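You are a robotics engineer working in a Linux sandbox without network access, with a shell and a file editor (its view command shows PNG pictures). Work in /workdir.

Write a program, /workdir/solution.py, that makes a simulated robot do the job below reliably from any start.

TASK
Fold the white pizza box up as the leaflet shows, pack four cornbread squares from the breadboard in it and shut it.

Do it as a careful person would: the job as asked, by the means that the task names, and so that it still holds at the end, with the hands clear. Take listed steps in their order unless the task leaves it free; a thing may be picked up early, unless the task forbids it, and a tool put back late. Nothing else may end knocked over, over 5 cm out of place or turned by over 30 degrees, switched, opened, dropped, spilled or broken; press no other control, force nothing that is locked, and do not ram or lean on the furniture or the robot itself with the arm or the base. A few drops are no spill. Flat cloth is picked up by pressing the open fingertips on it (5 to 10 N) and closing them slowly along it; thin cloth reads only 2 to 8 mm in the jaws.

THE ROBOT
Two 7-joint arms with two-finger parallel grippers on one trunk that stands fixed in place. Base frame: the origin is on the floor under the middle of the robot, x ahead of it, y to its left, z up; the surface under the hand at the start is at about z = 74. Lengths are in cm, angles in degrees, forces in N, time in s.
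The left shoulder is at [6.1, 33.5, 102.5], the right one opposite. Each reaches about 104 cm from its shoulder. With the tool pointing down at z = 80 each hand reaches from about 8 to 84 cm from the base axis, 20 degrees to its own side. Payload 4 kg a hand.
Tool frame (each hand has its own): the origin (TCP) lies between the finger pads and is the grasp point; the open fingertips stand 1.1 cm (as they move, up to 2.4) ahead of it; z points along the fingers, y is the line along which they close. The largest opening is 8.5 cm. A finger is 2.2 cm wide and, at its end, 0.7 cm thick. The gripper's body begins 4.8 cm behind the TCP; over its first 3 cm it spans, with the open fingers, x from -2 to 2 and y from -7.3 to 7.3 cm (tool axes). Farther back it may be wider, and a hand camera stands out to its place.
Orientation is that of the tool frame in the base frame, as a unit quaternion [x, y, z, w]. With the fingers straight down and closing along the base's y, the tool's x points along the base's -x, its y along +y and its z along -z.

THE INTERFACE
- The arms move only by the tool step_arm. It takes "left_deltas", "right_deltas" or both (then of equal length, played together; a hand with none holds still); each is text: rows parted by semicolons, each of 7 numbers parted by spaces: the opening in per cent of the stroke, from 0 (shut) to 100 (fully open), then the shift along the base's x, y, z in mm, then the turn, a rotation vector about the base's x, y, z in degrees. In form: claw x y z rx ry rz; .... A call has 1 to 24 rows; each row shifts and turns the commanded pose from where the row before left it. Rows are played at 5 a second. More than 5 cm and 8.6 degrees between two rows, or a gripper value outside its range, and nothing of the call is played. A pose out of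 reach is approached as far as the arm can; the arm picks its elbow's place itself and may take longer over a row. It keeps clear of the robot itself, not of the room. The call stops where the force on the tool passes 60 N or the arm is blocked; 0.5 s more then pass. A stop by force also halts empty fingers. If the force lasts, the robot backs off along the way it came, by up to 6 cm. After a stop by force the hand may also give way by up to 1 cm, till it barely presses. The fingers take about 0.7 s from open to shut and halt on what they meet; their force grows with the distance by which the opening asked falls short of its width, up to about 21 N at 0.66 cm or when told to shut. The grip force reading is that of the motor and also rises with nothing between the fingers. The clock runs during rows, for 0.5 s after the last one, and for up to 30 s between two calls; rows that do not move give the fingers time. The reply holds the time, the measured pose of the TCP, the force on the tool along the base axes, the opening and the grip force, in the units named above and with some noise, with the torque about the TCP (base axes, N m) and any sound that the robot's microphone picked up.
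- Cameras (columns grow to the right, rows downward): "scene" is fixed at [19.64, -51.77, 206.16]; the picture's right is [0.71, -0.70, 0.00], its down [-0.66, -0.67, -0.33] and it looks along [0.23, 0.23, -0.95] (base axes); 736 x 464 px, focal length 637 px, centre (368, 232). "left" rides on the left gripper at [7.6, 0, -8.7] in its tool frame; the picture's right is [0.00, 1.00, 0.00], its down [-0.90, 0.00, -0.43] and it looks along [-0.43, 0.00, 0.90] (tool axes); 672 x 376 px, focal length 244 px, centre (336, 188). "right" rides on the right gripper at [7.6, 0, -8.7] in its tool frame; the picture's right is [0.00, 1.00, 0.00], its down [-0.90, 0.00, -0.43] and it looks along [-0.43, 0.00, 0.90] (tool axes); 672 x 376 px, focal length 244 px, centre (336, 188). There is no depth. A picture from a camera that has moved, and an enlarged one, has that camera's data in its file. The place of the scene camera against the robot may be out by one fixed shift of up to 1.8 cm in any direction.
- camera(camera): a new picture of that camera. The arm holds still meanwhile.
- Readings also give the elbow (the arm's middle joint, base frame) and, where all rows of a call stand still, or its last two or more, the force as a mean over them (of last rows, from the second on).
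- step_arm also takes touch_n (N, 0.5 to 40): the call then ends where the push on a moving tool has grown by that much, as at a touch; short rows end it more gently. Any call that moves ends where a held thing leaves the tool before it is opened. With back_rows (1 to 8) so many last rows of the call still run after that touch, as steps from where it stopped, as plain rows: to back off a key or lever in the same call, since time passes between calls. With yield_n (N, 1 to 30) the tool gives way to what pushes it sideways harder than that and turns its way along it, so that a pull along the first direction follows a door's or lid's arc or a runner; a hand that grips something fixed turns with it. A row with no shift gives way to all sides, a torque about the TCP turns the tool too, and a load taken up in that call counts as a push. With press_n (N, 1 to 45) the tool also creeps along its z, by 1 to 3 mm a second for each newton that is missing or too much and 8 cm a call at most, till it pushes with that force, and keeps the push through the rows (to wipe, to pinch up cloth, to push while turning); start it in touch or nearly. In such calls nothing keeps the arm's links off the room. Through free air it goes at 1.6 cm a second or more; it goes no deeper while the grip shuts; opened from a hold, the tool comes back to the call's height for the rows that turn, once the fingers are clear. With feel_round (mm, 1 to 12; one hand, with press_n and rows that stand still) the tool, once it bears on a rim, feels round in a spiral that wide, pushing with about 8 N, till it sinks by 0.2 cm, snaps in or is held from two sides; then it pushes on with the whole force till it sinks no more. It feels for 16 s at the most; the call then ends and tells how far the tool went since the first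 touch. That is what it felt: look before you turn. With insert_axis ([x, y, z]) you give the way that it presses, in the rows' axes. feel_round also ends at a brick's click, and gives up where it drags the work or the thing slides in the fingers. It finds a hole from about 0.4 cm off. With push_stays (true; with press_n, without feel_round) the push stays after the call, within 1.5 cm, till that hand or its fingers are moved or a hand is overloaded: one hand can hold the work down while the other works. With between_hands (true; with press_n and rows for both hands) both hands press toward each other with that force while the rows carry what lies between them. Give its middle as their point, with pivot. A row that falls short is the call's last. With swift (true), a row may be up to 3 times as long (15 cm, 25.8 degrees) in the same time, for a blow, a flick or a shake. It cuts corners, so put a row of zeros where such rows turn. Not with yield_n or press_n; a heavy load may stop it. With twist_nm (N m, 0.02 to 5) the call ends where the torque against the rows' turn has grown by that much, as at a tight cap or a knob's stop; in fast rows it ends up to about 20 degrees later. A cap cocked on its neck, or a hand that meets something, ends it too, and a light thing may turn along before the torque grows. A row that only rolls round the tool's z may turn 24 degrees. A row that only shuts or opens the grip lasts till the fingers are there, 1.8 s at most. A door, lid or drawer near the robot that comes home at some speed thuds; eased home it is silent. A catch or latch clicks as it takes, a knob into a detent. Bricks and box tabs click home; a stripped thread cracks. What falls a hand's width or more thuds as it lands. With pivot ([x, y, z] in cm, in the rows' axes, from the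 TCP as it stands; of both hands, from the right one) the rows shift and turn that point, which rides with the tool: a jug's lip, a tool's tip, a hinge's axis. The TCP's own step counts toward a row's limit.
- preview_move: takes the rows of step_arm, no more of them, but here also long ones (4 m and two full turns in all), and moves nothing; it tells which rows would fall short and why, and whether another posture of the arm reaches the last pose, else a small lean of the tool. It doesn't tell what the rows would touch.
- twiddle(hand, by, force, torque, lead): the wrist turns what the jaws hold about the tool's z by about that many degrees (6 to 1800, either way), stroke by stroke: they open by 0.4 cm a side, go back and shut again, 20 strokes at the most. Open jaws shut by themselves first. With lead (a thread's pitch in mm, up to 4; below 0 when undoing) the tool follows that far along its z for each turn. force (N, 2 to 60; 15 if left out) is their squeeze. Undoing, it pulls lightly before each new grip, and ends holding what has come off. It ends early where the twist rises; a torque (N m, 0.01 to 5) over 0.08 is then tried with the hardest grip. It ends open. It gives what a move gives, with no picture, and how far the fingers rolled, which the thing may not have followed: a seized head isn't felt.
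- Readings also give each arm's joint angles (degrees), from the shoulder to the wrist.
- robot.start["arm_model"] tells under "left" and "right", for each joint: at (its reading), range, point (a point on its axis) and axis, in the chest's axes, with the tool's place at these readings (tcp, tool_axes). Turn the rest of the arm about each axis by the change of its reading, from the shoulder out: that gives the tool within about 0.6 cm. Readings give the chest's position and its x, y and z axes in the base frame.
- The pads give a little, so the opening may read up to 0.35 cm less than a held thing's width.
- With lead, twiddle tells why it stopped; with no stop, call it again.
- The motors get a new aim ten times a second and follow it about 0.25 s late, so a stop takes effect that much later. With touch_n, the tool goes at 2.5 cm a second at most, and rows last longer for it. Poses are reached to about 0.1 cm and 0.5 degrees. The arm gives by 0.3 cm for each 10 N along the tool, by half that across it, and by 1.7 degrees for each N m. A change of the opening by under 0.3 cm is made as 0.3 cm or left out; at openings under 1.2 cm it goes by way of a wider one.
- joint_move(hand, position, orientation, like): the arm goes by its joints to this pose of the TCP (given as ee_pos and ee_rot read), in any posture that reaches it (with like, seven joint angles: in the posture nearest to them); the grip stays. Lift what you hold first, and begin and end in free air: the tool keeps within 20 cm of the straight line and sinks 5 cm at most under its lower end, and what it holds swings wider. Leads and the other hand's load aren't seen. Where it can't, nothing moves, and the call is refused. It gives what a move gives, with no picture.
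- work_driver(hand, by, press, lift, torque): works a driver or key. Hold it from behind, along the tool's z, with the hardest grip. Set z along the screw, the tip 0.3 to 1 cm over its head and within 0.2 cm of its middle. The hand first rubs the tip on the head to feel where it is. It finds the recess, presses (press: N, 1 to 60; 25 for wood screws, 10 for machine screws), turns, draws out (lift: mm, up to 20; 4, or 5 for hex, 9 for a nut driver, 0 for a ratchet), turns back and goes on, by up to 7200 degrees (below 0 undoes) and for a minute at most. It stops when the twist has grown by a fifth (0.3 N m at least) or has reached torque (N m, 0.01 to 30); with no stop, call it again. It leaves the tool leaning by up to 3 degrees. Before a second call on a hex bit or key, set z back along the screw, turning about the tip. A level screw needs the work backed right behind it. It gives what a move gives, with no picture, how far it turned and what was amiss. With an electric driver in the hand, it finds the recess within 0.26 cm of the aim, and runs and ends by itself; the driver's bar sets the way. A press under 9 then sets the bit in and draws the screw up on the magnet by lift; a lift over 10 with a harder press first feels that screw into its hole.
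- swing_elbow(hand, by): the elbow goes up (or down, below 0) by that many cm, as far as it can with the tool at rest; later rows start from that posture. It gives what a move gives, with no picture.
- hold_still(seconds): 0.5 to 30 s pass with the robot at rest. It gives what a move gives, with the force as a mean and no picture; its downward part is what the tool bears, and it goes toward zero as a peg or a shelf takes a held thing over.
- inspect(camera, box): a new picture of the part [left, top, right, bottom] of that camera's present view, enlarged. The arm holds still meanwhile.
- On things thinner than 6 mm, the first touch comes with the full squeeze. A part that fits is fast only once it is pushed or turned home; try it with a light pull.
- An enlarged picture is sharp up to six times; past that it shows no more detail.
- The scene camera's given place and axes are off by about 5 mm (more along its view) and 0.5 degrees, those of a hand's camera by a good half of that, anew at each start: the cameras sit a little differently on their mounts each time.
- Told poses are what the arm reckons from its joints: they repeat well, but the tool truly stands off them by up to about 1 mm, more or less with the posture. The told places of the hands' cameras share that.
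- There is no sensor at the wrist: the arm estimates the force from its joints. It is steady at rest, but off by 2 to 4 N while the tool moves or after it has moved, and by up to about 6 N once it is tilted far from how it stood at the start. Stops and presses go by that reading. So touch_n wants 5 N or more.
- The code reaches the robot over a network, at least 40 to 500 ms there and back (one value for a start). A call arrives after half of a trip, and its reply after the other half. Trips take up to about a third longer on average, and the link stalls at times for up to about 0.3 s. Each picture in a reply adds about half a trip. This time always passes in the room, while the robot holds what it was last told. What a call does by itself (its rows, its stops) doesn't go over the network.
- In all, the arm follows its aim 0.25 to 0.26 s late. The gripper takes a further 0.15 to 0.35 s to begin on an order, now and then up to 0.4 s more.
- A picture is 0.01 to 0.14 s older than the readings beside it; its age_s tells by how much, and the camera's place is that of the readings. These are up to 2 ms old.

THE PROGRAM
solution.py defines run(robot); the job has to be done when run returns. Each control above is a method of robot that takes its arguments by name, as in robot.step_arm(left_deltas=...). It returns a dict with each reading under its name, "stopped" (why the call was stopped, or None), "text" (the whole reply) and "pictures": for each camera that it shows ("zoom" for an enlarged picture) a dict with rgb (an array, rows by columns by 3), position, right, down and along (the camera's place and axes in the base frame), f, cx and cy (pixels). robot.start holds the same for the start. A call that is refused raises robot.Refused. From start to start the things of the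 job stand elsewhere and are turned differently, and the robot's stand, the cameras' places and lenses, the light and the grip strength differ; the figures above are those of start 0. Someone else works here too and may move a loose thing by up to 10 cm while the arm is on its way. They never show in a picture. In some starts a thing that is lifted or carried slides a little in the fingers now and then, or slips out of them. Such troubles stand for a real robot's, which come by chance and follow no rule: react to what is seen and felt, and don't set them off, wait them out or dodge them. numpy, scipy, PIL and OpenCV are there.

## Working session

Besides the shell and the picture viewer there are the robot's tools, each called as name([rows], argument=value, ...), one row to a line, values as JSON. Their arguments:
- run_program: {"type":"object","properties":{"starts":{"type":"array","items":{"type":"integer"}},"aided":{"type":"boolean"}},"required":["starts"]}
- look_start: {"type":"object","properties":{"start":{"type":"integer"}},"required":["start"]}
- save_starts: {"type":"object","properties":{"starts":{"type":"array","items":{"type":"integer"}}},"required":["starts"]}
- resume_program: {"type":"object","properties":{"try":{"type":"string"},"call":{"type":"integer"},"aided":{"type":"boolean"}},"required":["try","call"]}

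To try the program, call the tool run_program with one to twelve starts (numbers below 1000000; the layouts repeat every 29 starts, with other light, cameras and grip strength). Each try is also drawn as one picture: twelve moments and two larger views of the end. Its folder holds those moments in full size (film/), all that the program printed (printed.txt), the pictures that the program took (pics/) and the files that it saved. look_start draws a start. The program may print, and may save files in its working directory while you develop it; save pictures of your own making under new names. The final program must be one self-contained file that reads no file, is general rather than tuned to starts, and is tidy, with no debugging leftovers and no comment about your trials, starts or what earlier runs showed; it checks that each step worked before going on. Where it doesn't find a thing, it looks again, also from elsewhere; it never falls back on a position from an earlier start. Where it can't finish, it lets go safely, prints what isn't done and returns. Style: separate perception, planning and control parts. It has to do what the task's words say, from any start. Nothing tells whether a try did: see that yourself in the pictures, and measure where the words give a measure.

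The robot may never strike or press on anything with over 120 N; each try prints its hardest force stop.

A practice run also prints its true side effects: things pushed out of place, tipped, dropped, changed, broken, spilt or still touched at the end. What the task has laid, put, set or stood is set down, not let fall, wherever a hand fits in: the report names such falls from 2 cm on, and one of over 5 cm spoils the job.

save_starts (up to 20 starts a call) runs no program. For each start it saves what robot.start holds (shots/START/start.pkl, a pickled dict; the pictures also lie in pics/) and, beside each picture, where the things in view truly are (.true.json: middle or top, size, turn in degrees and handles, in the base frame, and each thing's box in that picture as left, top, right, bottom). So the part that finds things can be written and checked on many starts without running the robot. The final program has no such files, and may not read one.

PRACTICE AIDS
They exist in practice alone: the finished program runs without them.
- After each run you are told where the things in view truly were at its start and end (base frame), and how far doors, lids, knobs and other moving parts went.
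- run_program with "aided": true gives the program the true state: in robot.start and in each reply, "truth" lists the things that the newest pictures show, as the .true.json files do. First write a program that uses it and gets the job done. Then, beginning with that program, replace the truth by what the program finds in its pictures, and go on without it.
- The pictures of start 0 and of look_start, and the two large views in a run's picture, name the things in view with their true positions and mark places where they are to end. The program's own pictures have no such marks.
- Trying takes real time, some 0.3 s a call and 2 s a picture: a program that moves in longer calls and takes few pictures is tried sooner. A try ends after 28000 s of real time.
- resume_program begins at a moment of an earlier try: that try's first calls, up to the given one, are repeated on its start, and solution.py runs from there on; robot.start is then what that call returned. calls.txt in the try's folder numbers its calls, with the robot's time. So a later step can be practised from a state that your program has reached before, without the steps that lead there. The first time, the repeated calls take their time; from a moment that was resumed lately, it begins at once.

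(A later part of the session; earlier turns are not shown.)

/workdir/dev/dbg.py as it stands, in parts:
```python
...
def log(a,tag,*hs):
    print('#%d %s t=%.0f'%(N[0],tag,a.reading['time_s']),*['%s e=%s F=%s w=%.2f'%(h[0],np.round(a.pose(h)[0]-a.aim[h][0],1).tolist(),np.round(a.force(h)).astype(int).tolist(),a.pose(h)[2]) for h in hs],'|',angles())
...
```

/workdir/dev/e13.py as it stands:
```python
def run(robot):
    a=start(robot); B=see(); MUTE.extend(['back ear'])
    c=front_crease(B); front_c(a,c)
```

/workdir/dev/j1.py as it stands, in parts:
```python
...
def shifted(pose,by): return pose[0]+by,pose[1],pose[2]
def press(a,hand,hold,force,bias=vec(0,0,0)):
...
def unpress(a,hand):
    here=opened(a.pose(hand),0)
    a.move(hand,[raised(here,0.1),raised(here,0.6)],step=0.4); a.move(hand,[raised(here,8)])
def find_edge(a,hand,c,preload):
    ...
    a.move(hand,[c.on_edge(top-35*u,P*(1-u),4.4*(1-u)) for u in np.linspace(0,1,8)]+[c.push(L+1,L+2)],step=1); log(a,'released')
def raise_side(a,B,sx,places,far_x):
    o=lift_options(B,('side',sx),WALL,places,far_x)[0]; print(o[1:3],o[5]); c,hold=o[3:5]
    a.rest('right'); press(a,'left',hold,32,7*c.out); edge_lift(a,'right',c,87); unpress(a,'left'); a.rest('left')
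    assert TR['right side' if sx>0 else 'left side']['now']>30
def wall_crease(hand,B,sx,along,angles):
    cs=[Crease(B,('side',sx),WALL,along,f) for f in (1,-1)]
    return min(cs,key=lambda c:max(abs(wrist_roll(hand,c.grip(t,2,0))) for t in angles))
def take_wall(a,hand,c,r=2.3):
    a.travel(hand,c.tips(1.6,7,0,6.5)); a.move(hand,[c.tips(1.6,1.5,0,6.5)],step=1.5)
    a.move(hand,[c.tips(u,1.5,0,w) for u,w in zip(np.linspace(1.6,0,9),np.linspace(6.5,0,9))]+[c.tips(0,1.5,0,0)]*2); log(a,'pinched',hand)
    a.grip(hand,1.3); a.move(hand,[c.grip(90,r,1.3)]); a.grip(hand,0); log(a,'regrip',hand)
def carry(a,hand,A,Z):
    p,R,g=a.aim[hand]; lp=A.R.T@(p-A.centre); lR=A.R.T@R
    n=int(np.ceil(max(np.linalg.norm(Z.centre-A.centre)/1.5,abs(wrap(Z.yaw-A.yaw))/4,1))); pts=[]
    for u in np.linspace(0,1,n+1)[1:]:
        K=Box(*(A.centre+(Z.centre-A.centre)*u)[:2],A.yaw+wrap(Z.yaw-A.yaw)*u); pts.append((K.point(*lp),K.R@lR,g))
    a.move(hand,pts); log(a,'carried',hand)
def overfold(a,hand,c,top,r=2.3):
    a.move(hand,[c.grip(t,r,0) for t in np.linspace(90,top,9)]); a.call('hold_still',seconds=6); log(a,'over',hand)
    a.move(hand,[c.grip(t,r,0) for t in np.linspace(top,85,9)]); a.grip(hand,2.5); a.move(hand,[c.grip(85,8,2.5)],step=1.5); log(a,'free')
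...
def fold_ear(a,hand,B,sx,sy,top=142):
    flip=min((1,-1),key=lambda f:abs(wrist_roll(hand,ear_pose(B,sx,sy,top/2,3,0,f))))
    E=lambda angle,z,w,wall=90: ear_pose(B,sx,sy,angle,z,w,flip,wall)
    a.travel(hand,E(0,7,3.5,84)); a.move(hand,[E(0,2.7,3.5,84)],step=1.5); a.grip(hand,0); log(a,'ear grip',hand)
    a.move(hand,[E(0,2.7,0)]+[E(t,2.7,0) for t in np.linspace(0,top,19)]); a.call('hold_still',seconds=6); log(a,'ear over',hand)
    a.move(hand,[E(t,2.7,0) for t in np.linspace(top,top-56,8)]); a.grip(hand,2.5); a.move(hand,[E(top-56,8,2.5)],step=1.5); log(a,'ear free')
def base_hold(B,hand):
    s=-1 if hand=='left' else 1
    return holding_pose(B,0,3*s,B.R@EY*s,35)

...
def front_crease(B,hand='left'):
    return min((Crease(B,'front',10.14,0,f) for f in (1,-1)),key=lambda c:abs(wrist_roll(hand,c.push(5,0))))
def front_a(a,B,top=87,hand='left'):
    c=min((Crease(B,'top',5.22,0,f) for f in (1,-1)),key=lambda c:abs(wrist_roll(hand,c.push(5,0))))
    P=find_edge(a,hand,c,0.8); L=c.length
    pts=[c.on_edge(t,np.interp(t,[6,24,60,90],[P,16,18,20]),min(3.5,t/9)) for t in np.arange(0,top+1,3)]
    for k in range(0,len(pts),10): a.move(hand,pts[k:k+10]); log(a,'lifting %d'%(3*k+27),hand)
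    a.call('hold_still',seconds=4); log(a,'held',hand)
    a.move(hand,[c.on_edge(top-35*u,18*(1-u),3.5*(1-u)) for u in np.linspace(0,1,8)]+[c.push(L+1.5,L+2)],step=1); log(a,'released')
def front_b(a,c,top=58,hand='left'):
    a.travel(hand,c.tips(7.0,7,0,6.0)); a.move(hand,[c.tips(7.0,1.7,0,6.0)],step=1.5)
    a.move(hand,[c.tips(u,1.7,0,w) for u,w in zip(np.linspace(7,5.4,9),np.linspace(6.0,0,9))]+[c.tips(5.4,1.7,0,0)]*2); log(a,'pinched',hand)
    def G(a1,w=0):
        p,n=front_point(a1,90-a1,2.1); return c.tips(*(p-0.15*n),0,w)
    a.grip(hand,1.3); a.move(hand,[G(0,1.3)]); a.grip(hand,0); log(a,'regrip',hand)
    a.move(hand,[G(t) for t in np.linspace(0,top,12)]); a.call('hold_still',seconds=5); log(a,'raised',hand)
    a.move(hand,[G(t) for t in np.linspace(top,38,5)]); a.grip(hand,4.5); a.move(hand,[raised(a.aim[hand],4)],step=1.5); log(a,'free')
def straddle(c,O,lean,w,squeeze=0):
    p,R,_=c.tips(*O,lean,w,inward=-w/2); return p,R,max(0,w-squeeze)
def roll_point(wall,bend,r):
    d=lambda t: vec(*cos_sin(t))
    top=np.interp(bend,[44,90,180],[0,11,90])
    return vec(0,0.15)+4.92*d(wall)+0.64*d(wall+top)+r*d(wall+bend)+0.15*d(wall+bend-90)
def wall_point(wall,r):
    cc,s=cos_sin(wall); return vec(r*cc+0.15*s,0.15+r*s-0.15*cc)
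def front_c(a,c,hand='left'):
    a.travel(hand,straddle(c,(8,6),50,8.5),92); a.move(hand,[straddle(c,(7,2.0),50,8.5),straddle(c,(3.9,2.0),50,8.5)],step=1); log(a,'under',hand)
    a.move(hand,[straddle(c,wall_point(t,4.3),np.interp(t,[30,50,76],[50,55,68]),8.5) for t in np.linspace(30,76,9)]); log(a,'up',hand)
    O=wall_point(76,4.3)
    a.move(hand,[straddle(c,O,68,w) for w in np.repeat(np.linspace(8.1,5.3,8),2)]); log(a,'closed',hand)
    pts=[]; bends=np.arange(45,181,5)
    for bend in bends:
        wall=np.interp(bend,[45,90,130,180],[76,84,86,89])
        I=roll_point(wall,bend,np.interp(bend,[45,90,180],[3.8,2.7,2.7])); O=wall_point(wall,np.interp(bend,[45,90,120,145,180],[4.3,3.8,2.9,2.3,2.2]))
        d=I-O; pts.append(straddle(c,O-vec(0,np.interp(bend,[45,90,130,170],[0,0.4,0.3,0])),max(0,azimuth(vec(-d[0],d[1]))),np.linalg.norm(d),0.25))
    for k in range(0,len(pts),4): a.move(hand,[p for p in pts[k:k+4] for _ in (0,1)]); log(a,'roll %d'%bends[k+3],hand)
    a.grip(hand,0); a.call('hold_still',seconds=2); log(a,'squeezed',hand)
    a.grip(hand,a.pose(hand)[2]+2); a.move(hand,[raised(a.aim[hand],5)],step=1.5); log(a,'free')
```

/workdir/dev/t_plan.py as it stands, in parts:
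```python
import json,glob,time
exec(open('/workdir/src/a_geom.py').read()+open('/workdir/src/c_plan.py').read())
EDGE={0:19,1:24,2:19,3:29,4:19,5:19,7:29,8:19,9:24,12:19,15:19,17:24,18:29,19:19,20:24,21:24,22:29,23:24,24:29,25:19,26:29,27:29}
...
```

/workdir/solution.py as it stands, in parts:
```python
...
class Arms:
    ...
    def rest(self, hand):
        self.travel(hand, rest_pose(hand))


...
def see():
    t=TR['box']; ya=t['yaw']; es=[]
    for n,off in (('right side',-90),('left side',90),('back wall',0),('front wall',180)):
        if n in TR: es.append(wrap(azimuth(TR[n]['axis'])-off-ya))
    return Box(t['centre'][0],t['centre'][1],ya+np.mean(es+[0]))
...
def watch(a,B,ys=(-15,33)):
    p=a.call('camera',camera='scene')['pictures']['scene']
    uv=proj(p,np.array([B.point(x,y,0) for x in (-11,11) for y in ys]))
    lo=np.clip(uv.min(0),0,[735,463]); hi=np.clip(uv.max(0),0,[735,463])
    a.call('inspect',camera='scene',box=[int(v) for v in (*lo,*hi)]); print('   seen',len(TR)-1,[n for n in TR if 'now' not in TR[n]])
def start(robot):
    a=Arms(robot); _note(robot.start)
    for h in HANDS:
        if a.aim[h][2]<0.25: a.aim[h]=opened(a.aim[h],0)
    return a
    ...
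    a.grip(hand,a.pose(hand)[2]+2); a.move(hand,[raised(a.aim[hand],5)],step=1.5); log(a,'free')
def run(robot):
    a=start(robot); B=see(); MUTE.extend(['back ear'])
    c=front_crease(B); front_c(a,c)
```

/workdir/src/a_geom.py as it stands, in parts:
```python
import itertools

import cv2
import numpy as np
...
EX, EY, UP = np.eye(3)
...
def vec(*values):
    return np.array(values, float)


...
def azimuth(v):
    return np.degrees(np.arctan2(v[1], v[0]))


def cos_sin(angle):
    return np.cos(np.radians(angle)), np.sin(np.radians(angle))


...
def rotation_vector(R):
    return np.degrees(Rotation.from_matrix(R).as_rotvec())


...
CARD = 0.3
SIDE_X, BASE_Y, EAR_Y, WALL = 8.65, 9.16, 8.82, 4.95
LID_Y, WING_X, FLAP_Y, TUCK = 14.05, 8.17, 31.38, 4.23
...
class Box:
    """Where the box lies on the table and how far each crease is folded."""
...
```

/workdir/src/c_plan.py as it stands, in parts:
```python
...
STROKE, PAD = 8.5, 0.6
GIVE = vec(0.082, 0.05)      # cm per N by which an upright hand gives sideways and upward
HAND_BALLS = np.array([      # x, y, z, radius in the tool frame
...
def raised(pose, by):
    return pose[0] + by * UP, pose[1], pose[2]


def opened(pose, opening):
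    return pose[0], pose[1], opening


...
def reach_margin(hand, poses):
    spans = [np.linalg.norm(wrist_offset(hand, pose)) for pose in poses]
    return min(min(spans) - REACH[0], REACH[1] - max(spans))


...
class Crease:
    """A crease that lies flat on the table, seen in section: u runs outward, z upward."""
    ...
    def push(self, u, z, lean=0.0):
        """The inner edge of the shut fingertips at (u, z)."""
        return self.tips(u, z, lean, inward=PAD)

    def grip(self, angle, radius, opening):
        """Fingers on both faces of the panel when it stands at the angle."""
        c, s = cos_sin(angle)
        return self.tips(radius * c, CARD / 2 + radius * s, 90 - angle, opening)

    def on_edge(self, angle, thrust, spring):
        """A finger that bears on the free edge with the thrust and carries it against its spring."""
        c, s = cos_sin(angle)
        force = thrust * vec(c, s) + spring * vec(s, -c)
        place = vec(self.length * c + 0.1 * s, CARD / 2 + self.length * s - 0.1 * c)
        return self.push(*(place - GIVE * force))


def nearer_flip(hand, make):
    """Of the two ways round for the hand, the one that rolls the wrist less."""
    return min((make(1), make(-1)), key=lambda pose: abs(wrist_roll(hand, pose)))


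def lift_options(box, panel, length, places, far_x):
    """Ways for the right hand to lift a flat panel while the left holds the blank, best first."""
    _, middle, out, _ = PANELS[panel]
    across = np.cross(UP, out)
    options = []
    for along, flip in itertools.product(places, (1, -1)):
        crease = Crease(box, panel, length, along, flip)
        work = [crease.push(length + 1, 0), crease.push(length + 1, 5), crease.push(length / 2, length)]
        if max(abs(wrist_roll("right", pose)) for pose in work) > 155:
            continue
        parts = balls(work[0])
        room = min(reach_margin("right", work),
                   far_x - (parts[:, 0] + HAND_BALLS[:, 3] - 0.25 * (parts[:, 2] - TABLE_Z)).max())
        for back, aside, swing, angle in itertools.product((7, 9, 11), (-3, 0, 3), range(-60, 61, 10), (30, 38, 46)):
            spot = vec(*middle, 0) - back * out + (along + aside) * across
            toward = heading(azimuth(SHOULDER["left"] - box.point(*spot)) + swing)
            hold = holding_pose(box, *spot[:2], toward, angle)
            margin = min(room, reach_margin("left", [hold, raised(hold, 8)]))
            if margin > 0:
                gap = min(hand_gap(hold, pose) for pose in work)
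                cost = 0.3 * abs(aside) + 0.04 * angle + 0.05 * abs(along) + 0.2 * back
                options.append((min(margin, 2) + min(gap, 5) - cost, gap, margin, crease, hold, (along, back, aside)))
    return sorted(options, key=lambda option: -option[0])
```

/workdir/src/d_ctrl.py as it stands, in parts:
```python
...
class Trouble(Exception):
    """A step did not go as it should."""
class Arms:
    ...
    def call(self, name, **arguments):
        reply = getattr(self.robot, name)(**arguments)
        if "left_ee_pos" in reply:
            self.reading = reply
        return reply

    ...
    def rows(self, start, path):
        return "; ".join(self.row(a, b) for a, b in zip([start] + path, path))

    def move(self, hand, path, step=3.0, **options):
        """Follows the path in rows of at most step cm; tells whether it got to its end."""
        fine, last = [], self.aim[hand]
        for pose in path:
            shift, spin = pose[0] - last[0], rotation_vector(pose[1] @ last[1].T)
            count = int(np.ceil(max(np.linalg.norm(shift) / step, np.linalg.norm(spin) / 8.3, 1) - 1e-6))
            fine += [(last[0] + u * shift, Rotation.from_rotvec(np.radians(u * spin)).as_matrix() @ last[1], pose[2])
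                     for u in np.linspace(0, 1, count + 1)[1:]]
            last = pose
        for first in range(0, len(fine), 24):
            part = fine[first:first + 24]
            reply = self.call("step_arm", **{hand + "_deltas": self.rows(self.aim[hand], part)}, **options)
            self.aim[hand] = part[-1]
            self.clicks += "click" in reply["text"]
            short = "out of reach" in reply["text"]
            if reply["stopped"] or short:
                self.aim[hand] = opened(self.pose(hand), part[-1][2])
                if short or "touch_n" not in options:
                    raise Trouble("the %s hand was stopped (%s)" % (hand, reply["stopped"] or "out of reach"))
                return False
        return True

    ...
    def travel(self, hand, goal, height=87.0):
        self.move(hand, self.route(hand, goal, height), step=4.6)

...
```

resume_program(try="024_start1", call=151, aided=true)

```text
start 1: the program crashed; ended at 375 s after 7 calls; force stops 0; side effects: pizza is still touched; pizza inner is still touched; picture: runs/025_start1/film.png
truly, at the start (base frame, cm): white pizza box middle [60.8, -18.3, 74.1], turned 166.0 degrees; cornbread square middle [68.2, 7.6, 76.5], turned 90.0 degrees; white pizza box inside top [60.7, -18.4, 74.3], turned 166.0 degrees; cornbread square middle [59.3, 15.9, 76.5], turned 91.0 degrees; cornbread square middle [59.0, 7.9, 76.5], turned 87.0 degrees; cornbread square middle [68.5, 15.6, 76.5], turned 85.0 degrees; white pizza box right side middle [50.0, -15.6, 74.1], turned to 0.0 degrees (shut 90.0, open 0.0); white pizza box right back ear middle [47.2, -26.8, 74.1], turned to 0.0 degrees (shut 90.0, open 0.0); white pizza box back wall middle [57.9,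 -29.5, 74.1], turned to -0.0 degrees (shut 90.0, open 0.0); white pizza box right front ear middle [52.9, -4.2, 74.1], turned to -0.0 degrees (shut 90.0, open 0.0); white pizza box front wall middle [63.6, -7.0, 74.1], turned to -0.0 degrees (shut 90.0, open 0.0); white pizza box right lid wing middle [45.3, -38.2, 74.1], turned to 0.0 degrees (shut 90.0, open 0.0); napkin middle [60.7, 32.2, 75.8], its own corners [[64.8, 34.4, 74.1], [70.3, 28.4, 74.1], [62.2, 23.3, 74.1], [49.6, 41.0, 74.1]], 29% lying open; white pizza box wall top middle [64.3, -4.3, 74.1], turned to -0.0 degrees (shut 90.0, open 0.0); white pizza box left side middle [71.5, -21.0, 74.1], turned to 0.0 degrees (shut 90.0, open 0.0); white pizza box lid middle [55.2, -40.3, 74.1], turned to 0.0 degrees (shut 90.0, open 0.0)
truly, at the end (base frame, cm): white pizza box middle [44.8, -19.7, 74.1], turned 180.0 degrees; cornbread square middle [68.2, 7.6, 76.5], turned 90.0 degrees; white pizza box inside top [44.8, -19.8, 74.3], turned 180.0 degrees; cornbread square middle [59.3, 15.9, 76.5], turned 91.0 degrees; cornbread square middle [59.0, 7.9, 76.5], turned 87.0 degrees; cornbread square middle [68.5, 15.6, 76.5], turned 85.0 degrees; white pizza box wall top middle [44.8, -11.0, 79.4], turned to 6.4 degrees (shut 90.0, open 0.0); white pizza box inner wall middle [44.8, -13.5, 79.8], turned to 76.3 degrees (shut 90.0, open 0.0); white pizza box front wall middle [44.8, -10.7, 76.6], turned to 94.8 degrees (shut 90.0, open 0.0); white pizza box left front ear middle [51.5, -12.1, 77.2], turned to 114.0 degrees (shut 90.0, open 0.0); white pizza box right front ear middle [38.0, -12.2, 77.2], turned to 118.9 degrees (shut 90.0, open 0.0); white pizza box back wall middle [44.7, -31.3, 74.1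], turned to -0.0 degrees (shut 90.0, open 0.0); white pizza box left back ear middle [51.3, -28.8, 77.2], turned to 83.3 degrees (shut 90.0, open 0.0); white pizza box left side middle [54.0, -19.7, 76.5], turned to 76.0 degrees (shut 90.0, open 0.0); white pizza box right side middle [35.5, -19.6, 76.5], turned to 74.8 degrees (shut 90.0, open 0.0); white pizza box lid middle [44.6, -42.4, 74.1], turned to 0.0 degrees (shut 90.0, open 0.0)
truly, parts that move: white pizza box right side turns from 90 (shut) to 0 (open) degrees: 0 at the start, 0 to 74.8 on the way, 74.8 at the end; white pizza box right back ear turns from 90 (shut) to 0 (open) degrees: 0 at the start, 0 to 0 on the way, 0 at the end; white pizza box back wall turns from 90 (shut) to 0 (open) degrees: -0 at the start, -0 to 0.7 on the way, -0 at the end; white pizza box right front ear turns from 90 (shut) to 0 (open) degrees: -0 at the start, -0 to 118.9 on the way, 118.9 at the end; white pizza box front wall turns from 90 (shut) to 0 (open) degrees: -0 at the start, -0.1 to 94.8 on the way, 94.8 at the end; white pizza box right lid wing turns from 90 (shut) to 0 (open) degrees: 0 at the start, 0 to 0 on the way, 0 at the end; white pizza box wall top turns from 90 (shut) to 0 (open) degrees: -0 at the start, -8.9 to 12.7 on the way, 6.4 at the end; white pizza box left side turns from 90 (shut) to 0 (open) degrees: 0 at the start, 0 to 80.7 on the way, 76 at the end
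#2 under t=362 l e=[0.0, -0.1, -0.1] F=[-4, 1, 1] w=8.48 | (44.8 -19.6 74.1 180.0 t0) fw=33.1 iw=44.2 lfe=83.5 ls=80.7 rfe=81.8 rs=70.9
#3 up t=364 l e=[0.0, 0.0, -0.0] F=[-5, 3, 0] w=8.50 | (44.8 -19.6 74.1 180.0 t0) fw=73.8 iw=44.2 lfe=85.8 ls=79.9 rfe=83.2 rs=70.4
#4 closed t=368 l e=[-0.0, 0.1, 0.0] F=[-4, 1, 2] w=5.68 | (44.8 -19.6 74.1 180.0 t0) fw=70.8 iw=52.8 lfe=84.9 ls=79.4 rfe=81.8 rs=69.5 wt=-2.0
#5 roll 60 t=370 l e=[0.0, 0.4, 0.2] F=[-4, 10, 8] w=5.32 | (44.8 -19.6 74.1 180.0 t0) fw=66.2 iw=78.6 lfe=83.6 ls=79.2 rfe=81.8 rs=69.5 wt=-8.9
#6 roll 80 t=373 l e=[0.0, 0.6, 0.5] F=[-5, 13, 14] w=5.00 | (44.8 -19.6 74.1 180.0 t0) fw=64.7 iw=93.8 lfe=83.5 ls=78.9 rfe=81.8 rs=69.5 wt=-6.4
   #7 stopped in row 8 (left hand): the held thing left the tool; the commanded pose is now the measured one
Traceback (most recent call last):
  File "solution.py", line 503, in run
    c=front_crease(B); front_c(a,c)
                       ~~~~~~~^^^^^
  File "solution.py", line 498, in front_c
    for k in range(0,len(pts),4): a.move(hand,[p for p in pts[k:k+4] for _ in (0,1)]); log(a,'roll %d'%bends[k+3],hand)
                                  ~~~~~~^^^^^^^^^^^^^^^^^^^^^^^^^^^^^^^^^^^^^^^^^^^^^
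  File "solution.py", line 338, in move
    raise Trouble("the %s hand was stopped (%s)" % (hand, reply["stopped"] or "out of reach"))
<run_path>.Trouble: the left hand was stopped (stopped in row 8 (left hand): the held thing left the tool; the commanded pose is now the measured one)
```

```bash
cd /workdir && python3 - <<'E'
s=open('dev/j1.py').read()
i=s.index('def front_c(')
s=s[:i]+'''def front_c(a,c,hand='left'):
    a.travel(hand,straddle(c,(8,6),50,8.5),92); a.move(hand,[straddle(c,(7,2.0),50,8.5),straddle(c,(3.9,2.0),50,8.5)],step=1); log(a,'under',hand)
    a.move(hand,[straddle(c,wall_point(t,4.3),np.interp(t,[30,50,84],[50,55,74]),8.5) for t in np.linspace(30,84,10)]); log(a,'up',hand)
    O=wall_point(84,4.3)
    a.move(hand,[straddle(c,O,74,w) for w in np.linspace(8.1,3.9,10)]); log(a,'closed',hand)
    pts=[]; bends=np.arange(45,181,5)
    for bend in bends:
        wall=np.interp(bend,[45,90,130,180],[84,85,87,89])
        I=roll_point(wall,bend,2.8); O=wall_point(wall,np.interp(bend,[45,90,120,145,180],[4.3,3.8,2.9,2.3,2.1]))
        d=I-O; pts.append(straddle(c,O-vec(0,np.interp(bend,[45,90,130,170],[0,0.4,0.3,0])),max(0,azimuth(vec(-d[0],d[1]))),np.linalg.norm(d),np.interp(bend,[45,90],[0,0.25])))
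    for k in range(0,len(pts),4): a.move(hand,[p for p in pts[k:k+4] for _ in (0,1)],loose=True); log(a,'roll %d (%.2f)'%(bends[k+3],pts[k+3][2]),hand)
    a.move(hand,[opened(a.aim[hand],0)],loose=True); a.call('hold_still',seconds=2); log(a,'squeezed',hand)
    a.grip(hand,a.pose(hand)[2]+2); a.move(hand,[raised(a.aim[hand],5)],step=1.5,loose=True); log(a,'free')
'''
open('dev/j1.py','w').write(s)
s=open('src/d_ctrl.py').read()
i=s.index('    def move('); j=s.index('    def grip(')
s=s[:i]+'''    def move(self, hand, path, step=3.0, loose=False, **options):
        """Follows the path in rows of at most step cm; tells whether it got to its end.

        With loose, it goes on when a panel that lay between the fingers slides out of them.
        """
        fine, last = [], self.aim[hand]
        for pose in path:
            shift, spin = pose[0] - last[0], rotation_vector(pose[1] @ last[1].T)
            count = int(np.ceil(max(np.linalg.norm(shift) / step, np.linalg.norm(spin) / 8.3, 1) - 1e-6))
            fine += [(last[0] + u * shift, Rotation.from_rotvec(np.radians(u * spin)).as_matrix() @ last[1], pose[2])
                     for u in np.linspace(0, 1, count + 1)[1:]]
            last = pose
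        for first in range(0, len(fine), 24):
            part = fine[first:first + 24]
            reply = self.call("step_arm", **{hand + "_deltas": self.rows(self.aim[hand], part)}, **options)
            self.aim[hand] = part[-1]
            self.clicks += "click" in reply["text"]
            short = "out of reach" in reply["text"]
            if reply["stopped"] or short:
                self.aim[hand] = opened(self.pose(hand), part[-1][2])
                slid = re.search(r"row (\\d+).*held thing left", reply["text"])
                if loose and slid:
                    return self.move(hand, fine[min(first + int(slid[1]), len(fine) - 1):], step, loose, **options)
                if short or "touch_n" not in options:
                    raise Trouble("the %s hand was stopped (%s)" % (hand, reply["stopped"] or "out of reach"))
                return False
        return True

'''+s[j:]
open('src/d_ctrl.py','w').write(s)
s=open('src/a_geom.py').read().replace('import itertools\n','import itertools\nimport re\n')
open('src/a_geom.py','w').write(s)
E
./mk src/a_geom.py src/c_plan.py src/d_ctrl.py dev/dbg.py dev/j1.py dev/e13.py
```

```text
(no output)
```

resume_program(try="024_start1", call=151, aided=true)

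```text
start 1: the program ran to its end; ended at 391 s after 15 calls; force stops 0; side effects: pizza is still touched; pizza inner is still touched; picture: runs/026_start1/film.png
truly, at the start (base frame, cm): white pizza box middle [60.8, -18.3, 74.1], turned 166.0 degrees; cornbread square middle [68.2, 7.6, 76.5], turned 90.0 degrees; white pizza box inside top [60.7, -18.4, 74.3], turned 166.0 degrees; cornbread square middle [59.3, 15.9, 76.5], turned 91.0 degrees; cornbread square middle [59.0, 7.9, 76.5], turned 87.0 degrees; cornbread square middle [68.5, 15.6, 76.5], turned 85.0 degrees; white pizza box right side middle [50.0, -15.6, 74.1], turned to 0.0 degrees (shut 90.0, open 0.0); white pizza box right back ear middle [47.2, -26.8, 74.1], turned to 0.0 degrees (shut 90.0, open 0.0); white pizza box back wall middle [57.9, -29.5, 74.1], turned to -0.0 degrees (shut 90.0, open 0.0); white pizza box right front ear middle [52.9, -4.2, 74.1], turned to -0.0 degrees (shut 90.0, open 0.0); white pizza box front wall middle [63.6, -7.0, 74.1], turned to -0.0 degrees (shut 90.0, open 0.0); white pizza box right lid wing middle [45.3, -38.2, 74.1], turned to 0.0 degrees (shut 90.0, open 0.0); napkin middle [60.7, 32.2, 75.8], its own corners [[64.8, 34.4, 74.1], [70.3, 28.4, 74.1], [62.2, 23.3, 74.1], [49.6, 41.0, 74.1]], 29% lying open; white pizza box wall top middle [64.3, -4.3, 74.1], turned to -0.0 degrees (shut 90.0, open 0.0); white pizza box left side middle [71.5, -21.0, 74.1], turned to 0.0 degrees (shut 90.0, open 0.0); white pizza box lid middle [55.2, -40.3, 74.1], turned to 0.0 degrees (shut 90.0, open 0.0)
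truly, at the end (base frame, cm): white pizza box middle [44.8, -19.6, 74.1], turned 180.0 degrees; cornbread square middle [68.2, 7.6, 76.5], turned 90.0 degrees; white pizza box inside top [44.8, -19.8, 74.3], turned 180.0 degrees; cornbread square middle [59.3, 15.9, 76.5], turned 91.0 degrees; cornbread square middle [59.0, 7.9, 76.5], turned 87.0 degrees; cornbread square middle [68.5, 15.6, 76.5], turned 85.0 degrees; white pizza box inner wall middle [44.8, -12.2, 80.7], turned to 65.1 degrees (shut 90.0, open 0.0); white pizza box wall top middle [44.8, -10.0, 79.4], turned to 4.5 degrees (shut 90.0, open 0.0); white pizza box front wall middle [44.8, -10.2, 76.6], turned to 85.0 degrees (shut 90.0, open 0.0); white pizza box left back ear middle [51.1, -28.8, 77.0], turned to 83.3 degrees (shut 90.0, open 0.0); white pizza box back wall middle [44.7, -31.2, 74.1], turned to 0.0 degrees (shut 90.0, open 0.0); white pizza box right back ear middle [38.0, -28.7, 77.3], turned to 82.7 degrees (shut 90.0, open 0.0); white pizza box right front ear middle [38.3, -10.6, 77.3], turned to 87.9 degrees (shut 90.0, open 0.0); white pizza box left front ear middle [51.0, -10.7, 77.0], turned to 88.5 degrees (shut 90.0, open 0.0); white pizza box left side middle [53.8, -19.6, 76.6], turned to 80.7 degrees (shut 90.0, open 0.0); white pizza box right side middle [35.4, -19.5, 76.5], turned to 73.8 degrees (shut 90.0, open 0.0)
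truly, parts that move: white pizza box right side turns from 90 (shut) to 0 (open) degrees: 0 at the start, 0 to 81.9 on the way, 73.8 at the end; white pizza box right back ear turns from 90 (shut) to 0 (open) degrees: 0 at the start, 0 to 82.7 on the way, 82.7 at the end; white pizza box back wall turns from 90 (shut) to 0 (open) degrees: -0 at the start, -0 to -0 on the way, 0 at the end; white pizza box right front ear turns from 90 (shut) to 0 (open) degrees: -0 at the start, -0 to 113.5 on the way, 87.9 at the end; white pizza box front wall turns from 90 (shut) to 0 (open) degrees: -0 at the start, -0 to 94.9 on the way, 85 at the end; white pizza box right lid wing turns from 90 (shut) to 0 (open) degrees: 0 at the start, 0 to 0 on the way, 0 at the end; white pizza box wall top turns from 90 (shut) to 0 (open) degrees: -0 at the start, -0 to 8.9 on the way, 4.5 at the end; white pizza box left side turns from 90 (shut) to 0 (open) degrees: 0 at the start, 0 to 82.4 on the way, 80.7 at the end
#2 under t=362 l e=[0.0, -0.1, -0.1] F=[-3, 1, 1] w=8.48 | (44.8 -19.6 74.1 180.0 t0) fw=33.1 iw=44.2 lfe=83.5 ls=80.7 rfe=81.8 rs=70.9
#3 up t=364 l e=[0.0, 0.1, -0.0] F=[-3, 4, 1] w=8.50 | (44.8 -19.6 74.1 180.0 t0) fw=81.0 iw=44.2 lfe=87.5 ls=79.7 rfe=86.0 rs=70.0
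#4 closed t=367 l e=[-0.0, 0.0, -0.0] F=[-2, 2, 1] w=3.96 | (44.8 -19.6 74.1 180.0 t0) fw=82.4 iw=44.2 lfe=87.8 ls=79.7 rfe=86.6 rs=69.8
#5 roll 60 (3.82) t=369 l e=[-0.1, -0.0, -0.0] F=[-4, 2, 1] w=3.88 | (44.8 -19.6 74.1 180.0 t0) fw=83.7 iw=59.9 lfe=88.1 ls=79.6 rfe=88.3 rs=69.8 wt=3.7
#6 roll 80 (3.55) t=371 l e=[-0.0, -0.2, 0.3] F=[-3, 0, 6] w=3.72 | (44.8 -19.6 74.1 180.0 t0) fw=88.8 iw=68.6 lfe=89.3 ls=79.6 rfe=99.3 rs=71.4 wt=4.7
#7 roll 100 (3.32) t=374 l e=[-0.0, -0.4, 0.9] F=[-5, -2, 13] w=3.60 | (44.8 -19.6 74.1 180.0 t0) fw=93.8 iw=72.2 lfe=112.0 ls=79.2 rfe=108.5 rs=74.1 wt=5.8
#8 roll 120 (3.04) t=376 l e=[-0.0, -0.5, 1.6] F=[-6, 0, 24] w=3.36 | (44.8 -19.6 74.1 180.0 t0) fw=94.9 iw=75.0 lfe=118.0 ls=77.1 rfe=112.2 rs=76.6 wt=8.5
#9 roll 140 (2.46) t=378 l e=[-0.0, -0.6, 2.2] F=[-10, 4, 32] w=3.20 | (44.8 -19.6 74.1 180.0 t0) fw=94.5 iw=79.3 lfe=117.5 ls=78.0 rfe=113.0 rs=78.3 wt=8.7
#10 roll 160 (1.64) t=380 l e=[0.0, -0.9, 2.6] F=[-9, 4, 37] w=2.92 | (44.8 -19.6 74.1 180.0 t0) fw=94.1 iw=82.5 lfe=117.7 ls=79.3 rfe=113.1 rs=79.4 wt=8.0
#11 roll 180 (0.69) t=382 l e=[0.0, -1.3, 3.0] F=[-7, -1, 38] w=2.76 | (44.8 -19.6 74.1 180.0 t0) fw=93.9 iw=83.8 lfe=118.1 ls=80.6 rfe=113.5 rs=80.5 wt=8.9
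#13 squeezed t=386 l e=[0.0, -1.1, 3.0] F=[-7, 1, 40] w=2.52 | (44.8 -19.6 74.1 180.0 t0) fw=93.1 iw=87.1 lfe=117.9 ls=82.4 rfe=113.1 rs=81.9 wt=8.7
#15 free t=391 | (44.8 -19.6 74.1 180.0 t0) fw=85.1 iw=65.0 lfe=88.5 ls=80.7 rfe=88.0 rs=73.9 wt=4.6
```

```bash
cd /workdir
python3 - <<'E'
s=open('src/c_plan.py').read()
i=s.index('    def on_edge('); j=s.index('def nearer_flip')
s=s[:i]+'''    def on_edge(self, angle, thrust, spring, lean=0.0):
        """A finger that bears on the free edge with the thrust and carries it against its spring."""
        c, s = cos_sin(angle)
        force = thrust * vec(c, s) + spring * vec(s, -c)
        place = vec(self.length * c + 0.1 * s, CARD / 2 + self.length * s - 0.1 * c)
        return self.push(*(place - GIVE * force), lean)

    def stroke(self, angle, thrust, part=1.0):
        """Like on_edge, with the forces that keep the finger from slipping at this angle."""
        spring = SPRING / self.length * min(1.0, angle / 26)
        if angle > 90:
            thrust = min(thrust, spring / np.tan(np.radians(angle - 90)))
        return self.on_edge(angle, part * thrust, part * spring, np.interp(angle, [87, 130], [0, 12]))


'''+s[j:]
s=s.replace("GIVE = vec(","SPRING = 22.0                # N cm with which a crease resists\nGIVE = vec(")
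s=s.replace("def lift_options(box, panel, length, places, far_x):","def lift_options(box, panel, length, places, far_x, top):")
s=s.replace("work = [crease.push(length + 1, 0), crease.push(length + 1, 5), crease.push(length / 2, length)]",
"work = [crease.push(length + 1, 0), crease.push(length + 1, 5)]\n        work += [crease.stroke(angle, 0, 0) for angle in np.linspace(60, top, 4)]")
open('src/c_plan.py','w').write(s)
s=open('dev/j1.py').read()
i=s.index('def raise_side'); j=s.index('def wall_crease')
s=s[:i]+'''def one_stroke(a,hand,c,top,preload=1.4,hold=6):
    P=find_edge(a,hand,c,preload); ts=np.linspace(0,top,int(top/3)+1)
    for lo,hi in ((-1,88),(88,106),(106,130),(130,200)):
        a.move(hand,[c.stroke(t,P) for t in ts if lo<t<=hi]); log(a,'stroke %d'%hi,hand)
    a.call('hold_still',seconds=hold); log(a,'held',hand); rest=0.657*(top-12.5)
    a.move(hand,[c.stroke(top+(rest+6-top)*u,P,0.6*(1-u)) for u in np.linspace(0,1,12)]); log(a,'back',hand)
    a.move(hand,[shifted(a.aim[hand],c.out*0.3+UP*0.8),shifted(a.aim[hand],c.out*0.5+UP*4)],step=1); log(a,'released')
def raise_panel(a,B,panel,L,places,far_x,top):
    o=lift_options(B,panel,L,places,far_x,top)[0]; print(o[1:3],o[5]); c,hold=o[3:5]
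    a.rest('right'); press(a,'left',hold,32,7*c.out)
    (edge_lift if top<90 else one_stroke)(a,'right',c,top); a.rest('right'); unpress(a,'left'); a.rest('left')
'''+s[j:]
open('dev/j1.py','w').write(s)
open('dev/e14.py','w').write('''def run(robot):
    a=start(robot); B=see(); edge=24
    a.rest('left'); a.rest('right'); watch(a,B)
    raise_panel(a,B,('side',1),WALL,(-3.5,0,3.5),edge+59,87); B=see()
    W=Box(48,-20,180)
    c=wall_crease('right',W,1,0,(90,145)); flip=np.sign(c.axis@np.cross(UP,c.out))
    take_wall(a,'right',Crease(B,('side',1),WALL,0,flip)); carry(a,'right',B,W); overfold(a,'right',c,145)
    B=see(); raise_panel(a,B,('side',-1),WALL,(-2,0,2),edge+59,150); B=see()
    watch(a,B); B=see()
    for h,o,sy in (('right','left',1),('left','right',-1)):
        hold=base_hold(B,o); press(a,o,hold,12)
        for sx in (1,-1): fold_ear(a,h,B,sx,sy)
        if sy>0: a.rest(h); unpress(a,o); a.rest(o); watch(a,B); B=see()
    c=front_crease(B); front_a(a,B); front_b(a,c); front_c(a,c)
''')
E
./mk src/a_geom.py src/c_plan.py > /dev/null; cat >> solution.py <<'E'
for x in (45,48,51):
  B=Box(x,-20,180)
  for panel,L,pl,top in ((('side',-1),WALL,(-2,0,2),150),(('side',1),WALL,(-2,0,2),150),(('wing',-1),TUCK,(-2,0,2),160),(('wing',1),TUCK,(-2,0,2),160),('flap',TUCK,(-3,0,3),168)):
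    o=lift_options(B,panel,L,pl,83,top)
    print(x,panel,[(round(k[1],1),round(k[2],1),k[5]) for k in o[:1]])
  for sx in (1,-1):
    print('grip',sx,[round(reach_margin('right',[Crease(B,('side',sx),WALL,al,1).grip(145,2.3,0)]),1) for al in (-4,0,4)])
E
python3 solution.py
```

```text
45 ('side', -1) [(np.float64(3.7), np.float64(15.5), (0, 11, 0))]
45 ('side', 1) [(np.float64(4.1), np.float64(2.7), (-2, 11, -3))]
45 ('wing', -1) [(np.float64(4.3), np.float64(3.2), (0, 11, 0))]
45 ('wing', 1) [(np.float64(4.4), np.float64(2.3), (2, 11, -3))]
45 flap [(np.float64(4.6), np.float64(8.0), (0, 11, 0))]
grip 1 [np.float64(10.0), np.float64(11.0), np.float64(11.7)]
grip -1 [np.float64(-3.9), np.float64(-1.9), np.float64(0.5)]
48 ('side', -1) [(np.float64(3.7), np.float64(13.0), (0, 11, 0))]
48 ('side', 1) [(np.float64(4.1), np.float64(4.3), (0, 11, -3))]
48 ('wing', -1) [(np.float64(4.4), np.float64(3.6), (2, 11, 0))]
48 ('wing', 1) [(np.float64(4.5), np.float64(3.4), (-2, 11, -3))]
48 flap [(np.float64(4.6), np.float64(6.6), (0, 11, 0))]
grip 1 [np.float64(7.1), np.float64(8.1), np.float64(8.8)]
grip -1 [np.float64(-1.4), np.float64(0.4), np.float64(2.7)]
51 ('side', -1) [(np.float64(3.7), np.float64(10.1), (0, 11, 0))]
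51 ('side', 1) [(np.float64(4.1), np.float64(7.0), (0, 11, -3))]
51 ('wing', -1) [(np.float64(4.4), np.float64(2.2), (2, 11, 0))]
51 ('wing', 1) [(np.float64(4.5), np.float64(1.9), (-2, 11, -3))]
51 flap [(np.float64(4.6), np.float64(5.1), (0, 11, 0))]
grip 1 [np.float64(4.3), np.float64(5.2), np.float64(5.9)]
grip -1 [np.float64(1.3), np.float64(2.9), np.float64(5.0)]
```

```bash
cd /workdir && ./mk src/a_geom.py src/c_plan.py src/d_ctrl.py dev/dbg.py dev/j1.py dev/e14.py
```

```text
(no output)
```

run_program(starts=[1], aided=true)

```text
start 1: the program ran to its end; ended at 348 s after 147 calls; force stops 0; side effects: pizza is still touched; picture: runs/027_start1/film.png
truly, at the start (base frame, cm): white pizza box middle [60.8, -18.3, 74.1], turned 166.0 degrees; cornbread square middle [68.2, 7.6, 76.5], turned 90.0 degrees; white pizza box inside top [60.7, -18.4, 74.3], turned 166.0 degrees; cornbread square middle [59.3, 15.9, 76.5], turned 91.0 degrees; cornbread square middle [59.0, 7.9, 76.5], turned 87.0 degrees; cornbread square middle [68.5, 15.6, 76.5], turned 85.0 degrees; white pizza box right side middle [50.0, -15.6, 74.1], turned to 0.0 degrees (shut 90.0, open 0.0); white pizza box right back ear middle [47.2, -26.8, 74.1], turned to 0.0 degrees (shut 90.0, open 0.0); white pizza box back wall middle [57.9, -29.5, 74.1], turned to -0.0 degrees (shut 90.0, open 0.0); white pizza box right front ear middle [52.9, -4.2, 74.1], turned to -0.0 degrees (shut 90.0, open 0.0); white pizza box front wall middle [63.6, -7.0, 74.1], turned to -0.0 degrees (shut 90.0, open 0.0); white pizza box right lid wing middle [45.3, -38.2, 74.1], turned to 0.0 degrees (shut 90.0, open 0.0); napkin middle [60.7, 32.2, 75.8], its own corners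 [[64.8, 34.4, 74.1], [70.3, 28.4, 74.1], [62.2, 23.3, 74.1], [49.6, 41.0, 74.1]], 29% lying open; white pizza box wall top middle [64.3, -4.3, 74.1], turned to -0.0 degrees (shut 90.0, open 0.0); white pizza box left side middle [71.5, -21.0, 74.1], turned to 0.0 degrees (shut 90.0, open 0.0); white pizza box lid middle [55.2, -40.3, 74.1], turned to 0.0 degrees (shut 90.0, open 0.0)
truly, at the end (base frame, cm): white pizza box middle [47.8, -19.2, 74.2], turned 180.0 degrees; cornbread square middle [68.2, 7.6, 76.5], turned 90.0 degrees; white pizza box inside top [47.8, -19.4, 74.3], turned 180.0 degrees; cornbread square middle [59.3, 15.9, 76.5], turned 91.0 degrees; cornbread square middle [59.0, 7.9, 76.5], turned 87.0 degrees; cornbread square middle [68.5, 15.6, 76.5], turned 85.0 degrees; white pizza box inner wall middle [47.8, -9.1, 80.1], turned to 34.7 degrees (shut 90.0, open 0.0); white pizza box wall top middle [47.8, -7.1, 78.3], turned to 56.7 degrees (shut 90.0, open 0.0); white pizza box right back ear middle [41.6, -28.4, 76.8], turned to 82.2 degrees (shut 90.0, open 0.0); white pizza box front wall middle [47.8, -8.5, 76.1], turned to 51.0 degrees (shut 90.0, open 0.0); white pizza box back wall middle [47.7, -30.8, 74.1], turned to -0.0 degrees (shut 90.0, open 0.0); white pizza box left back ear middle [53.8, -28.4, 76.8], turned to 82.8 degrees (shut 90.0, open 0.0); white pizza box left front ear middle [53.7, -10.1, 76.8], turned to 84.5 degrees (shut 90.0, open 0.0); white pizza box right front ear middle [41.8, -10.0, 76.9], turned to 82.9 degrees (shut 90.0, open 0.0); white pizza box right side middle [38.9, -19.2, 76.6], turned to 84.5 degrees (shut 90.0, open 0.0); white pizza box left side middle [56.6, -19.2, 76.6], turned to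 86.6 degrees (shut 90.0, open 0.0)
truly, parts that move: white pizza box right side turns from 90 (shut) to 0 (open) degrees: 0 at the start, 0 to 143.4 on the way, 84.5 at the end; white pizza box right back ear turns from 90 (shut) to 0 (open) degrees: 0 at the start, -16.2 to 140.6 on the way, 82.2 at the end; white pizza box back wall turns from 90 (shut) to 0 (open) degrees: -0 at the start, -0.1 to 2.7 on the way, -0 at the end; white pizza box right front ear turns from 90 (shut) to 0 (open) degrees: -0 at the start, -15.7 to 140 on the way, 82.9 at the end; white pizza box front wall turns from 90 (shut) to 0 (open) degrees: -0 at the start, -0.1 to 88.8 on the way, 51 at the end; white pizza box right lid wing turns from 90 (shut) to 0 (open) degrees: 0 at the start, 0 to 0.1 on the way, 0.1 at the end; white pizza box wall top turns from 90 (shut) to 0 (open) degrees: -0 at the start, -0 to 97.6 on the way, 56.7 at the end; white pizza box left side turns from 90 (shut) to 0 (open) degrees: 0 at the start, 0 to 146.5 on the way, 86.6 at the end
2.8 lfe=83.9 ls=85.8 rbe=82.3 rfe=82.4 rs=83.9 wt=27.8
#129 free t=311 | (47.7 -20.1 74.1 180.0 t0) fw=26.7 iw=11.7 lbe=82.8 lfe=83.4 ls=85.8 rbe=82.3 rfe=82.1 rs=83.9 wt=33.4
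#131 under t=316 l e=[-0.0, -0.0, 0.0] F=[-2, 0, 1] w=8.50 | (47.7 -20.1 74.1 180.0 t0) fw=27.2 iw=11.7 lbe=82.8 lfe=83.4 ls=85.8 rbe=82.3 rfe=82.1 rs=83.9 wt=33.3
#132 up t=319 l e=[-0.0, 0.1, 0.1] F=[-3, 3, 0] w=8.50 | (47.7 -20.1 74.1 180.0 t0) fw=77.8 iw=11.7 lbe=82.8 lfe=87.7 ls=84.3 rbe=82.3 rfe=87.2 rs=82.1 wt=33.3
#133 closed t=322 l e=[-0.0, 0.0, 0.1] F=[-3, 2, 2] w=3.92 | (47.7 -20.1 74.1 180.0 t0) fw=78.6 iw=11.7 lbe=82.8 lfe=87.8 ls=84.3 rbe=82.3 rfe=87.4 rs=82.0 wt=33.3
#134 roll 60 (3.82) t=324 l e=[-0.1, 0.0, 0.1] F=[-1, 1, -1] w=3.84 | (47.7 -20.1 74.1 180.0 t0) fw=79.5 iw=14.7 lbe=82.8 lfe=88.0 ls=84.3 rbe=82.3 rfe=87.5 rs=82.0 wt=43.7
#135 roll 80 (3.55) t=327 l e=[-0.1, -0.0, 0.2] F=[-2, 0, 5] w=3.60 | (47.7 -20.1 74.1 180.0 t0) fw=80.9 iw=19.3 lbe=82.8 lfe=88.2 ls=84.3 rbe=82.3 rfe=87.8 rs=82.0 wt=57.7
   #136 stopped in row 8 (left hand): the held thing left the tool; the commanded pose is now the measured one
#137 roll 100 (3.32) t=330 l e=[-0.0, -0.2, 0.2] F=[-4, -2, 7] w=3.40 | (47.7 -20.2 74.1 180.0 t0) fw=83.2 iw=25.9 lbe=82.8 lfe=88.7 ls=85.3 rbe=82.3 rfe=90.5 rs=85.3 wt=71.3
   #138 stopped in row 8 (left hand): the held thing left the tool; the commanded pose is now the measured one
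#139 roll 120 (3.04) t=334 l e=[0.0, -0.2, 0.2] F=[-2, -3, 6] w=3.08 | (47.7 -20.2 74.1 180.0 t0) fw=85.8 iw=24.9 lbe=82.8 lfe=89.3 ls=89.7 rbe=82.3 rfe=89.3 rs=89.7 wt=90.9
   #140 stopped in row 8 (left hand): the held thing left the tool; the commanded pose is now the measured one
#141 roll 140 (2.46) t=338 l e=[0.0, -0.2, 0.3] F=[-1, -2, 7] w=2.52 | (47.8 -20.0 74.2 180.0 t0) fw=88.0 iw=38.8 lbe=82.8 lfe=89.5 ls=89.9 rbe=82.3 rfe=89.5 rs=89.9 wt=96.4
#142 roll 160 (1.64) t=340 l e=[0.0, -0.1, 0.3] F=[-2, -2, 4] w=1.76 | (47.8 -20.0 74.1 180.0 t0) fw=88.8 iw=61.1 lbe=82.8 lfe=89.5 ls=90.0 rbe=82.3 rfe=89.5 rs=90.0 wt=97.6
#143 roll 180 (0.69) t=342 l e=[0.1, -0.3, 0.5] F=[0, -3, 6] w=1.72 | (47.8 -19.7 74.1 180.0 t0) fw=88.7 iw=61.7 lbe=82.8 lfe=89.5 ls=90.0 rbe=82.3 rfe=89.5 rs=90.0 wt=97.3
#145 squeezed t=345 l e=[0.1, -0.3, 0.5] F=[0, -3, 6] w=1.72 | (47.8 -19.7 74.1 180.0 t0) fw=88.7 iw=62.7 lbe=82.8 lfe=89.5 ls=90.0 rbe=82.3 rfe=89.5 rs=90.0 wt=96.6
#147 free t=348 | (47.8 -19.2 74.2 180.0 t0) fw=51.0 iw=34.7 lbe=82.8 lfe=84.5 ls=86.6 rbe=82.2 rfe=82.9 rs=84.5 wt=56.7
```

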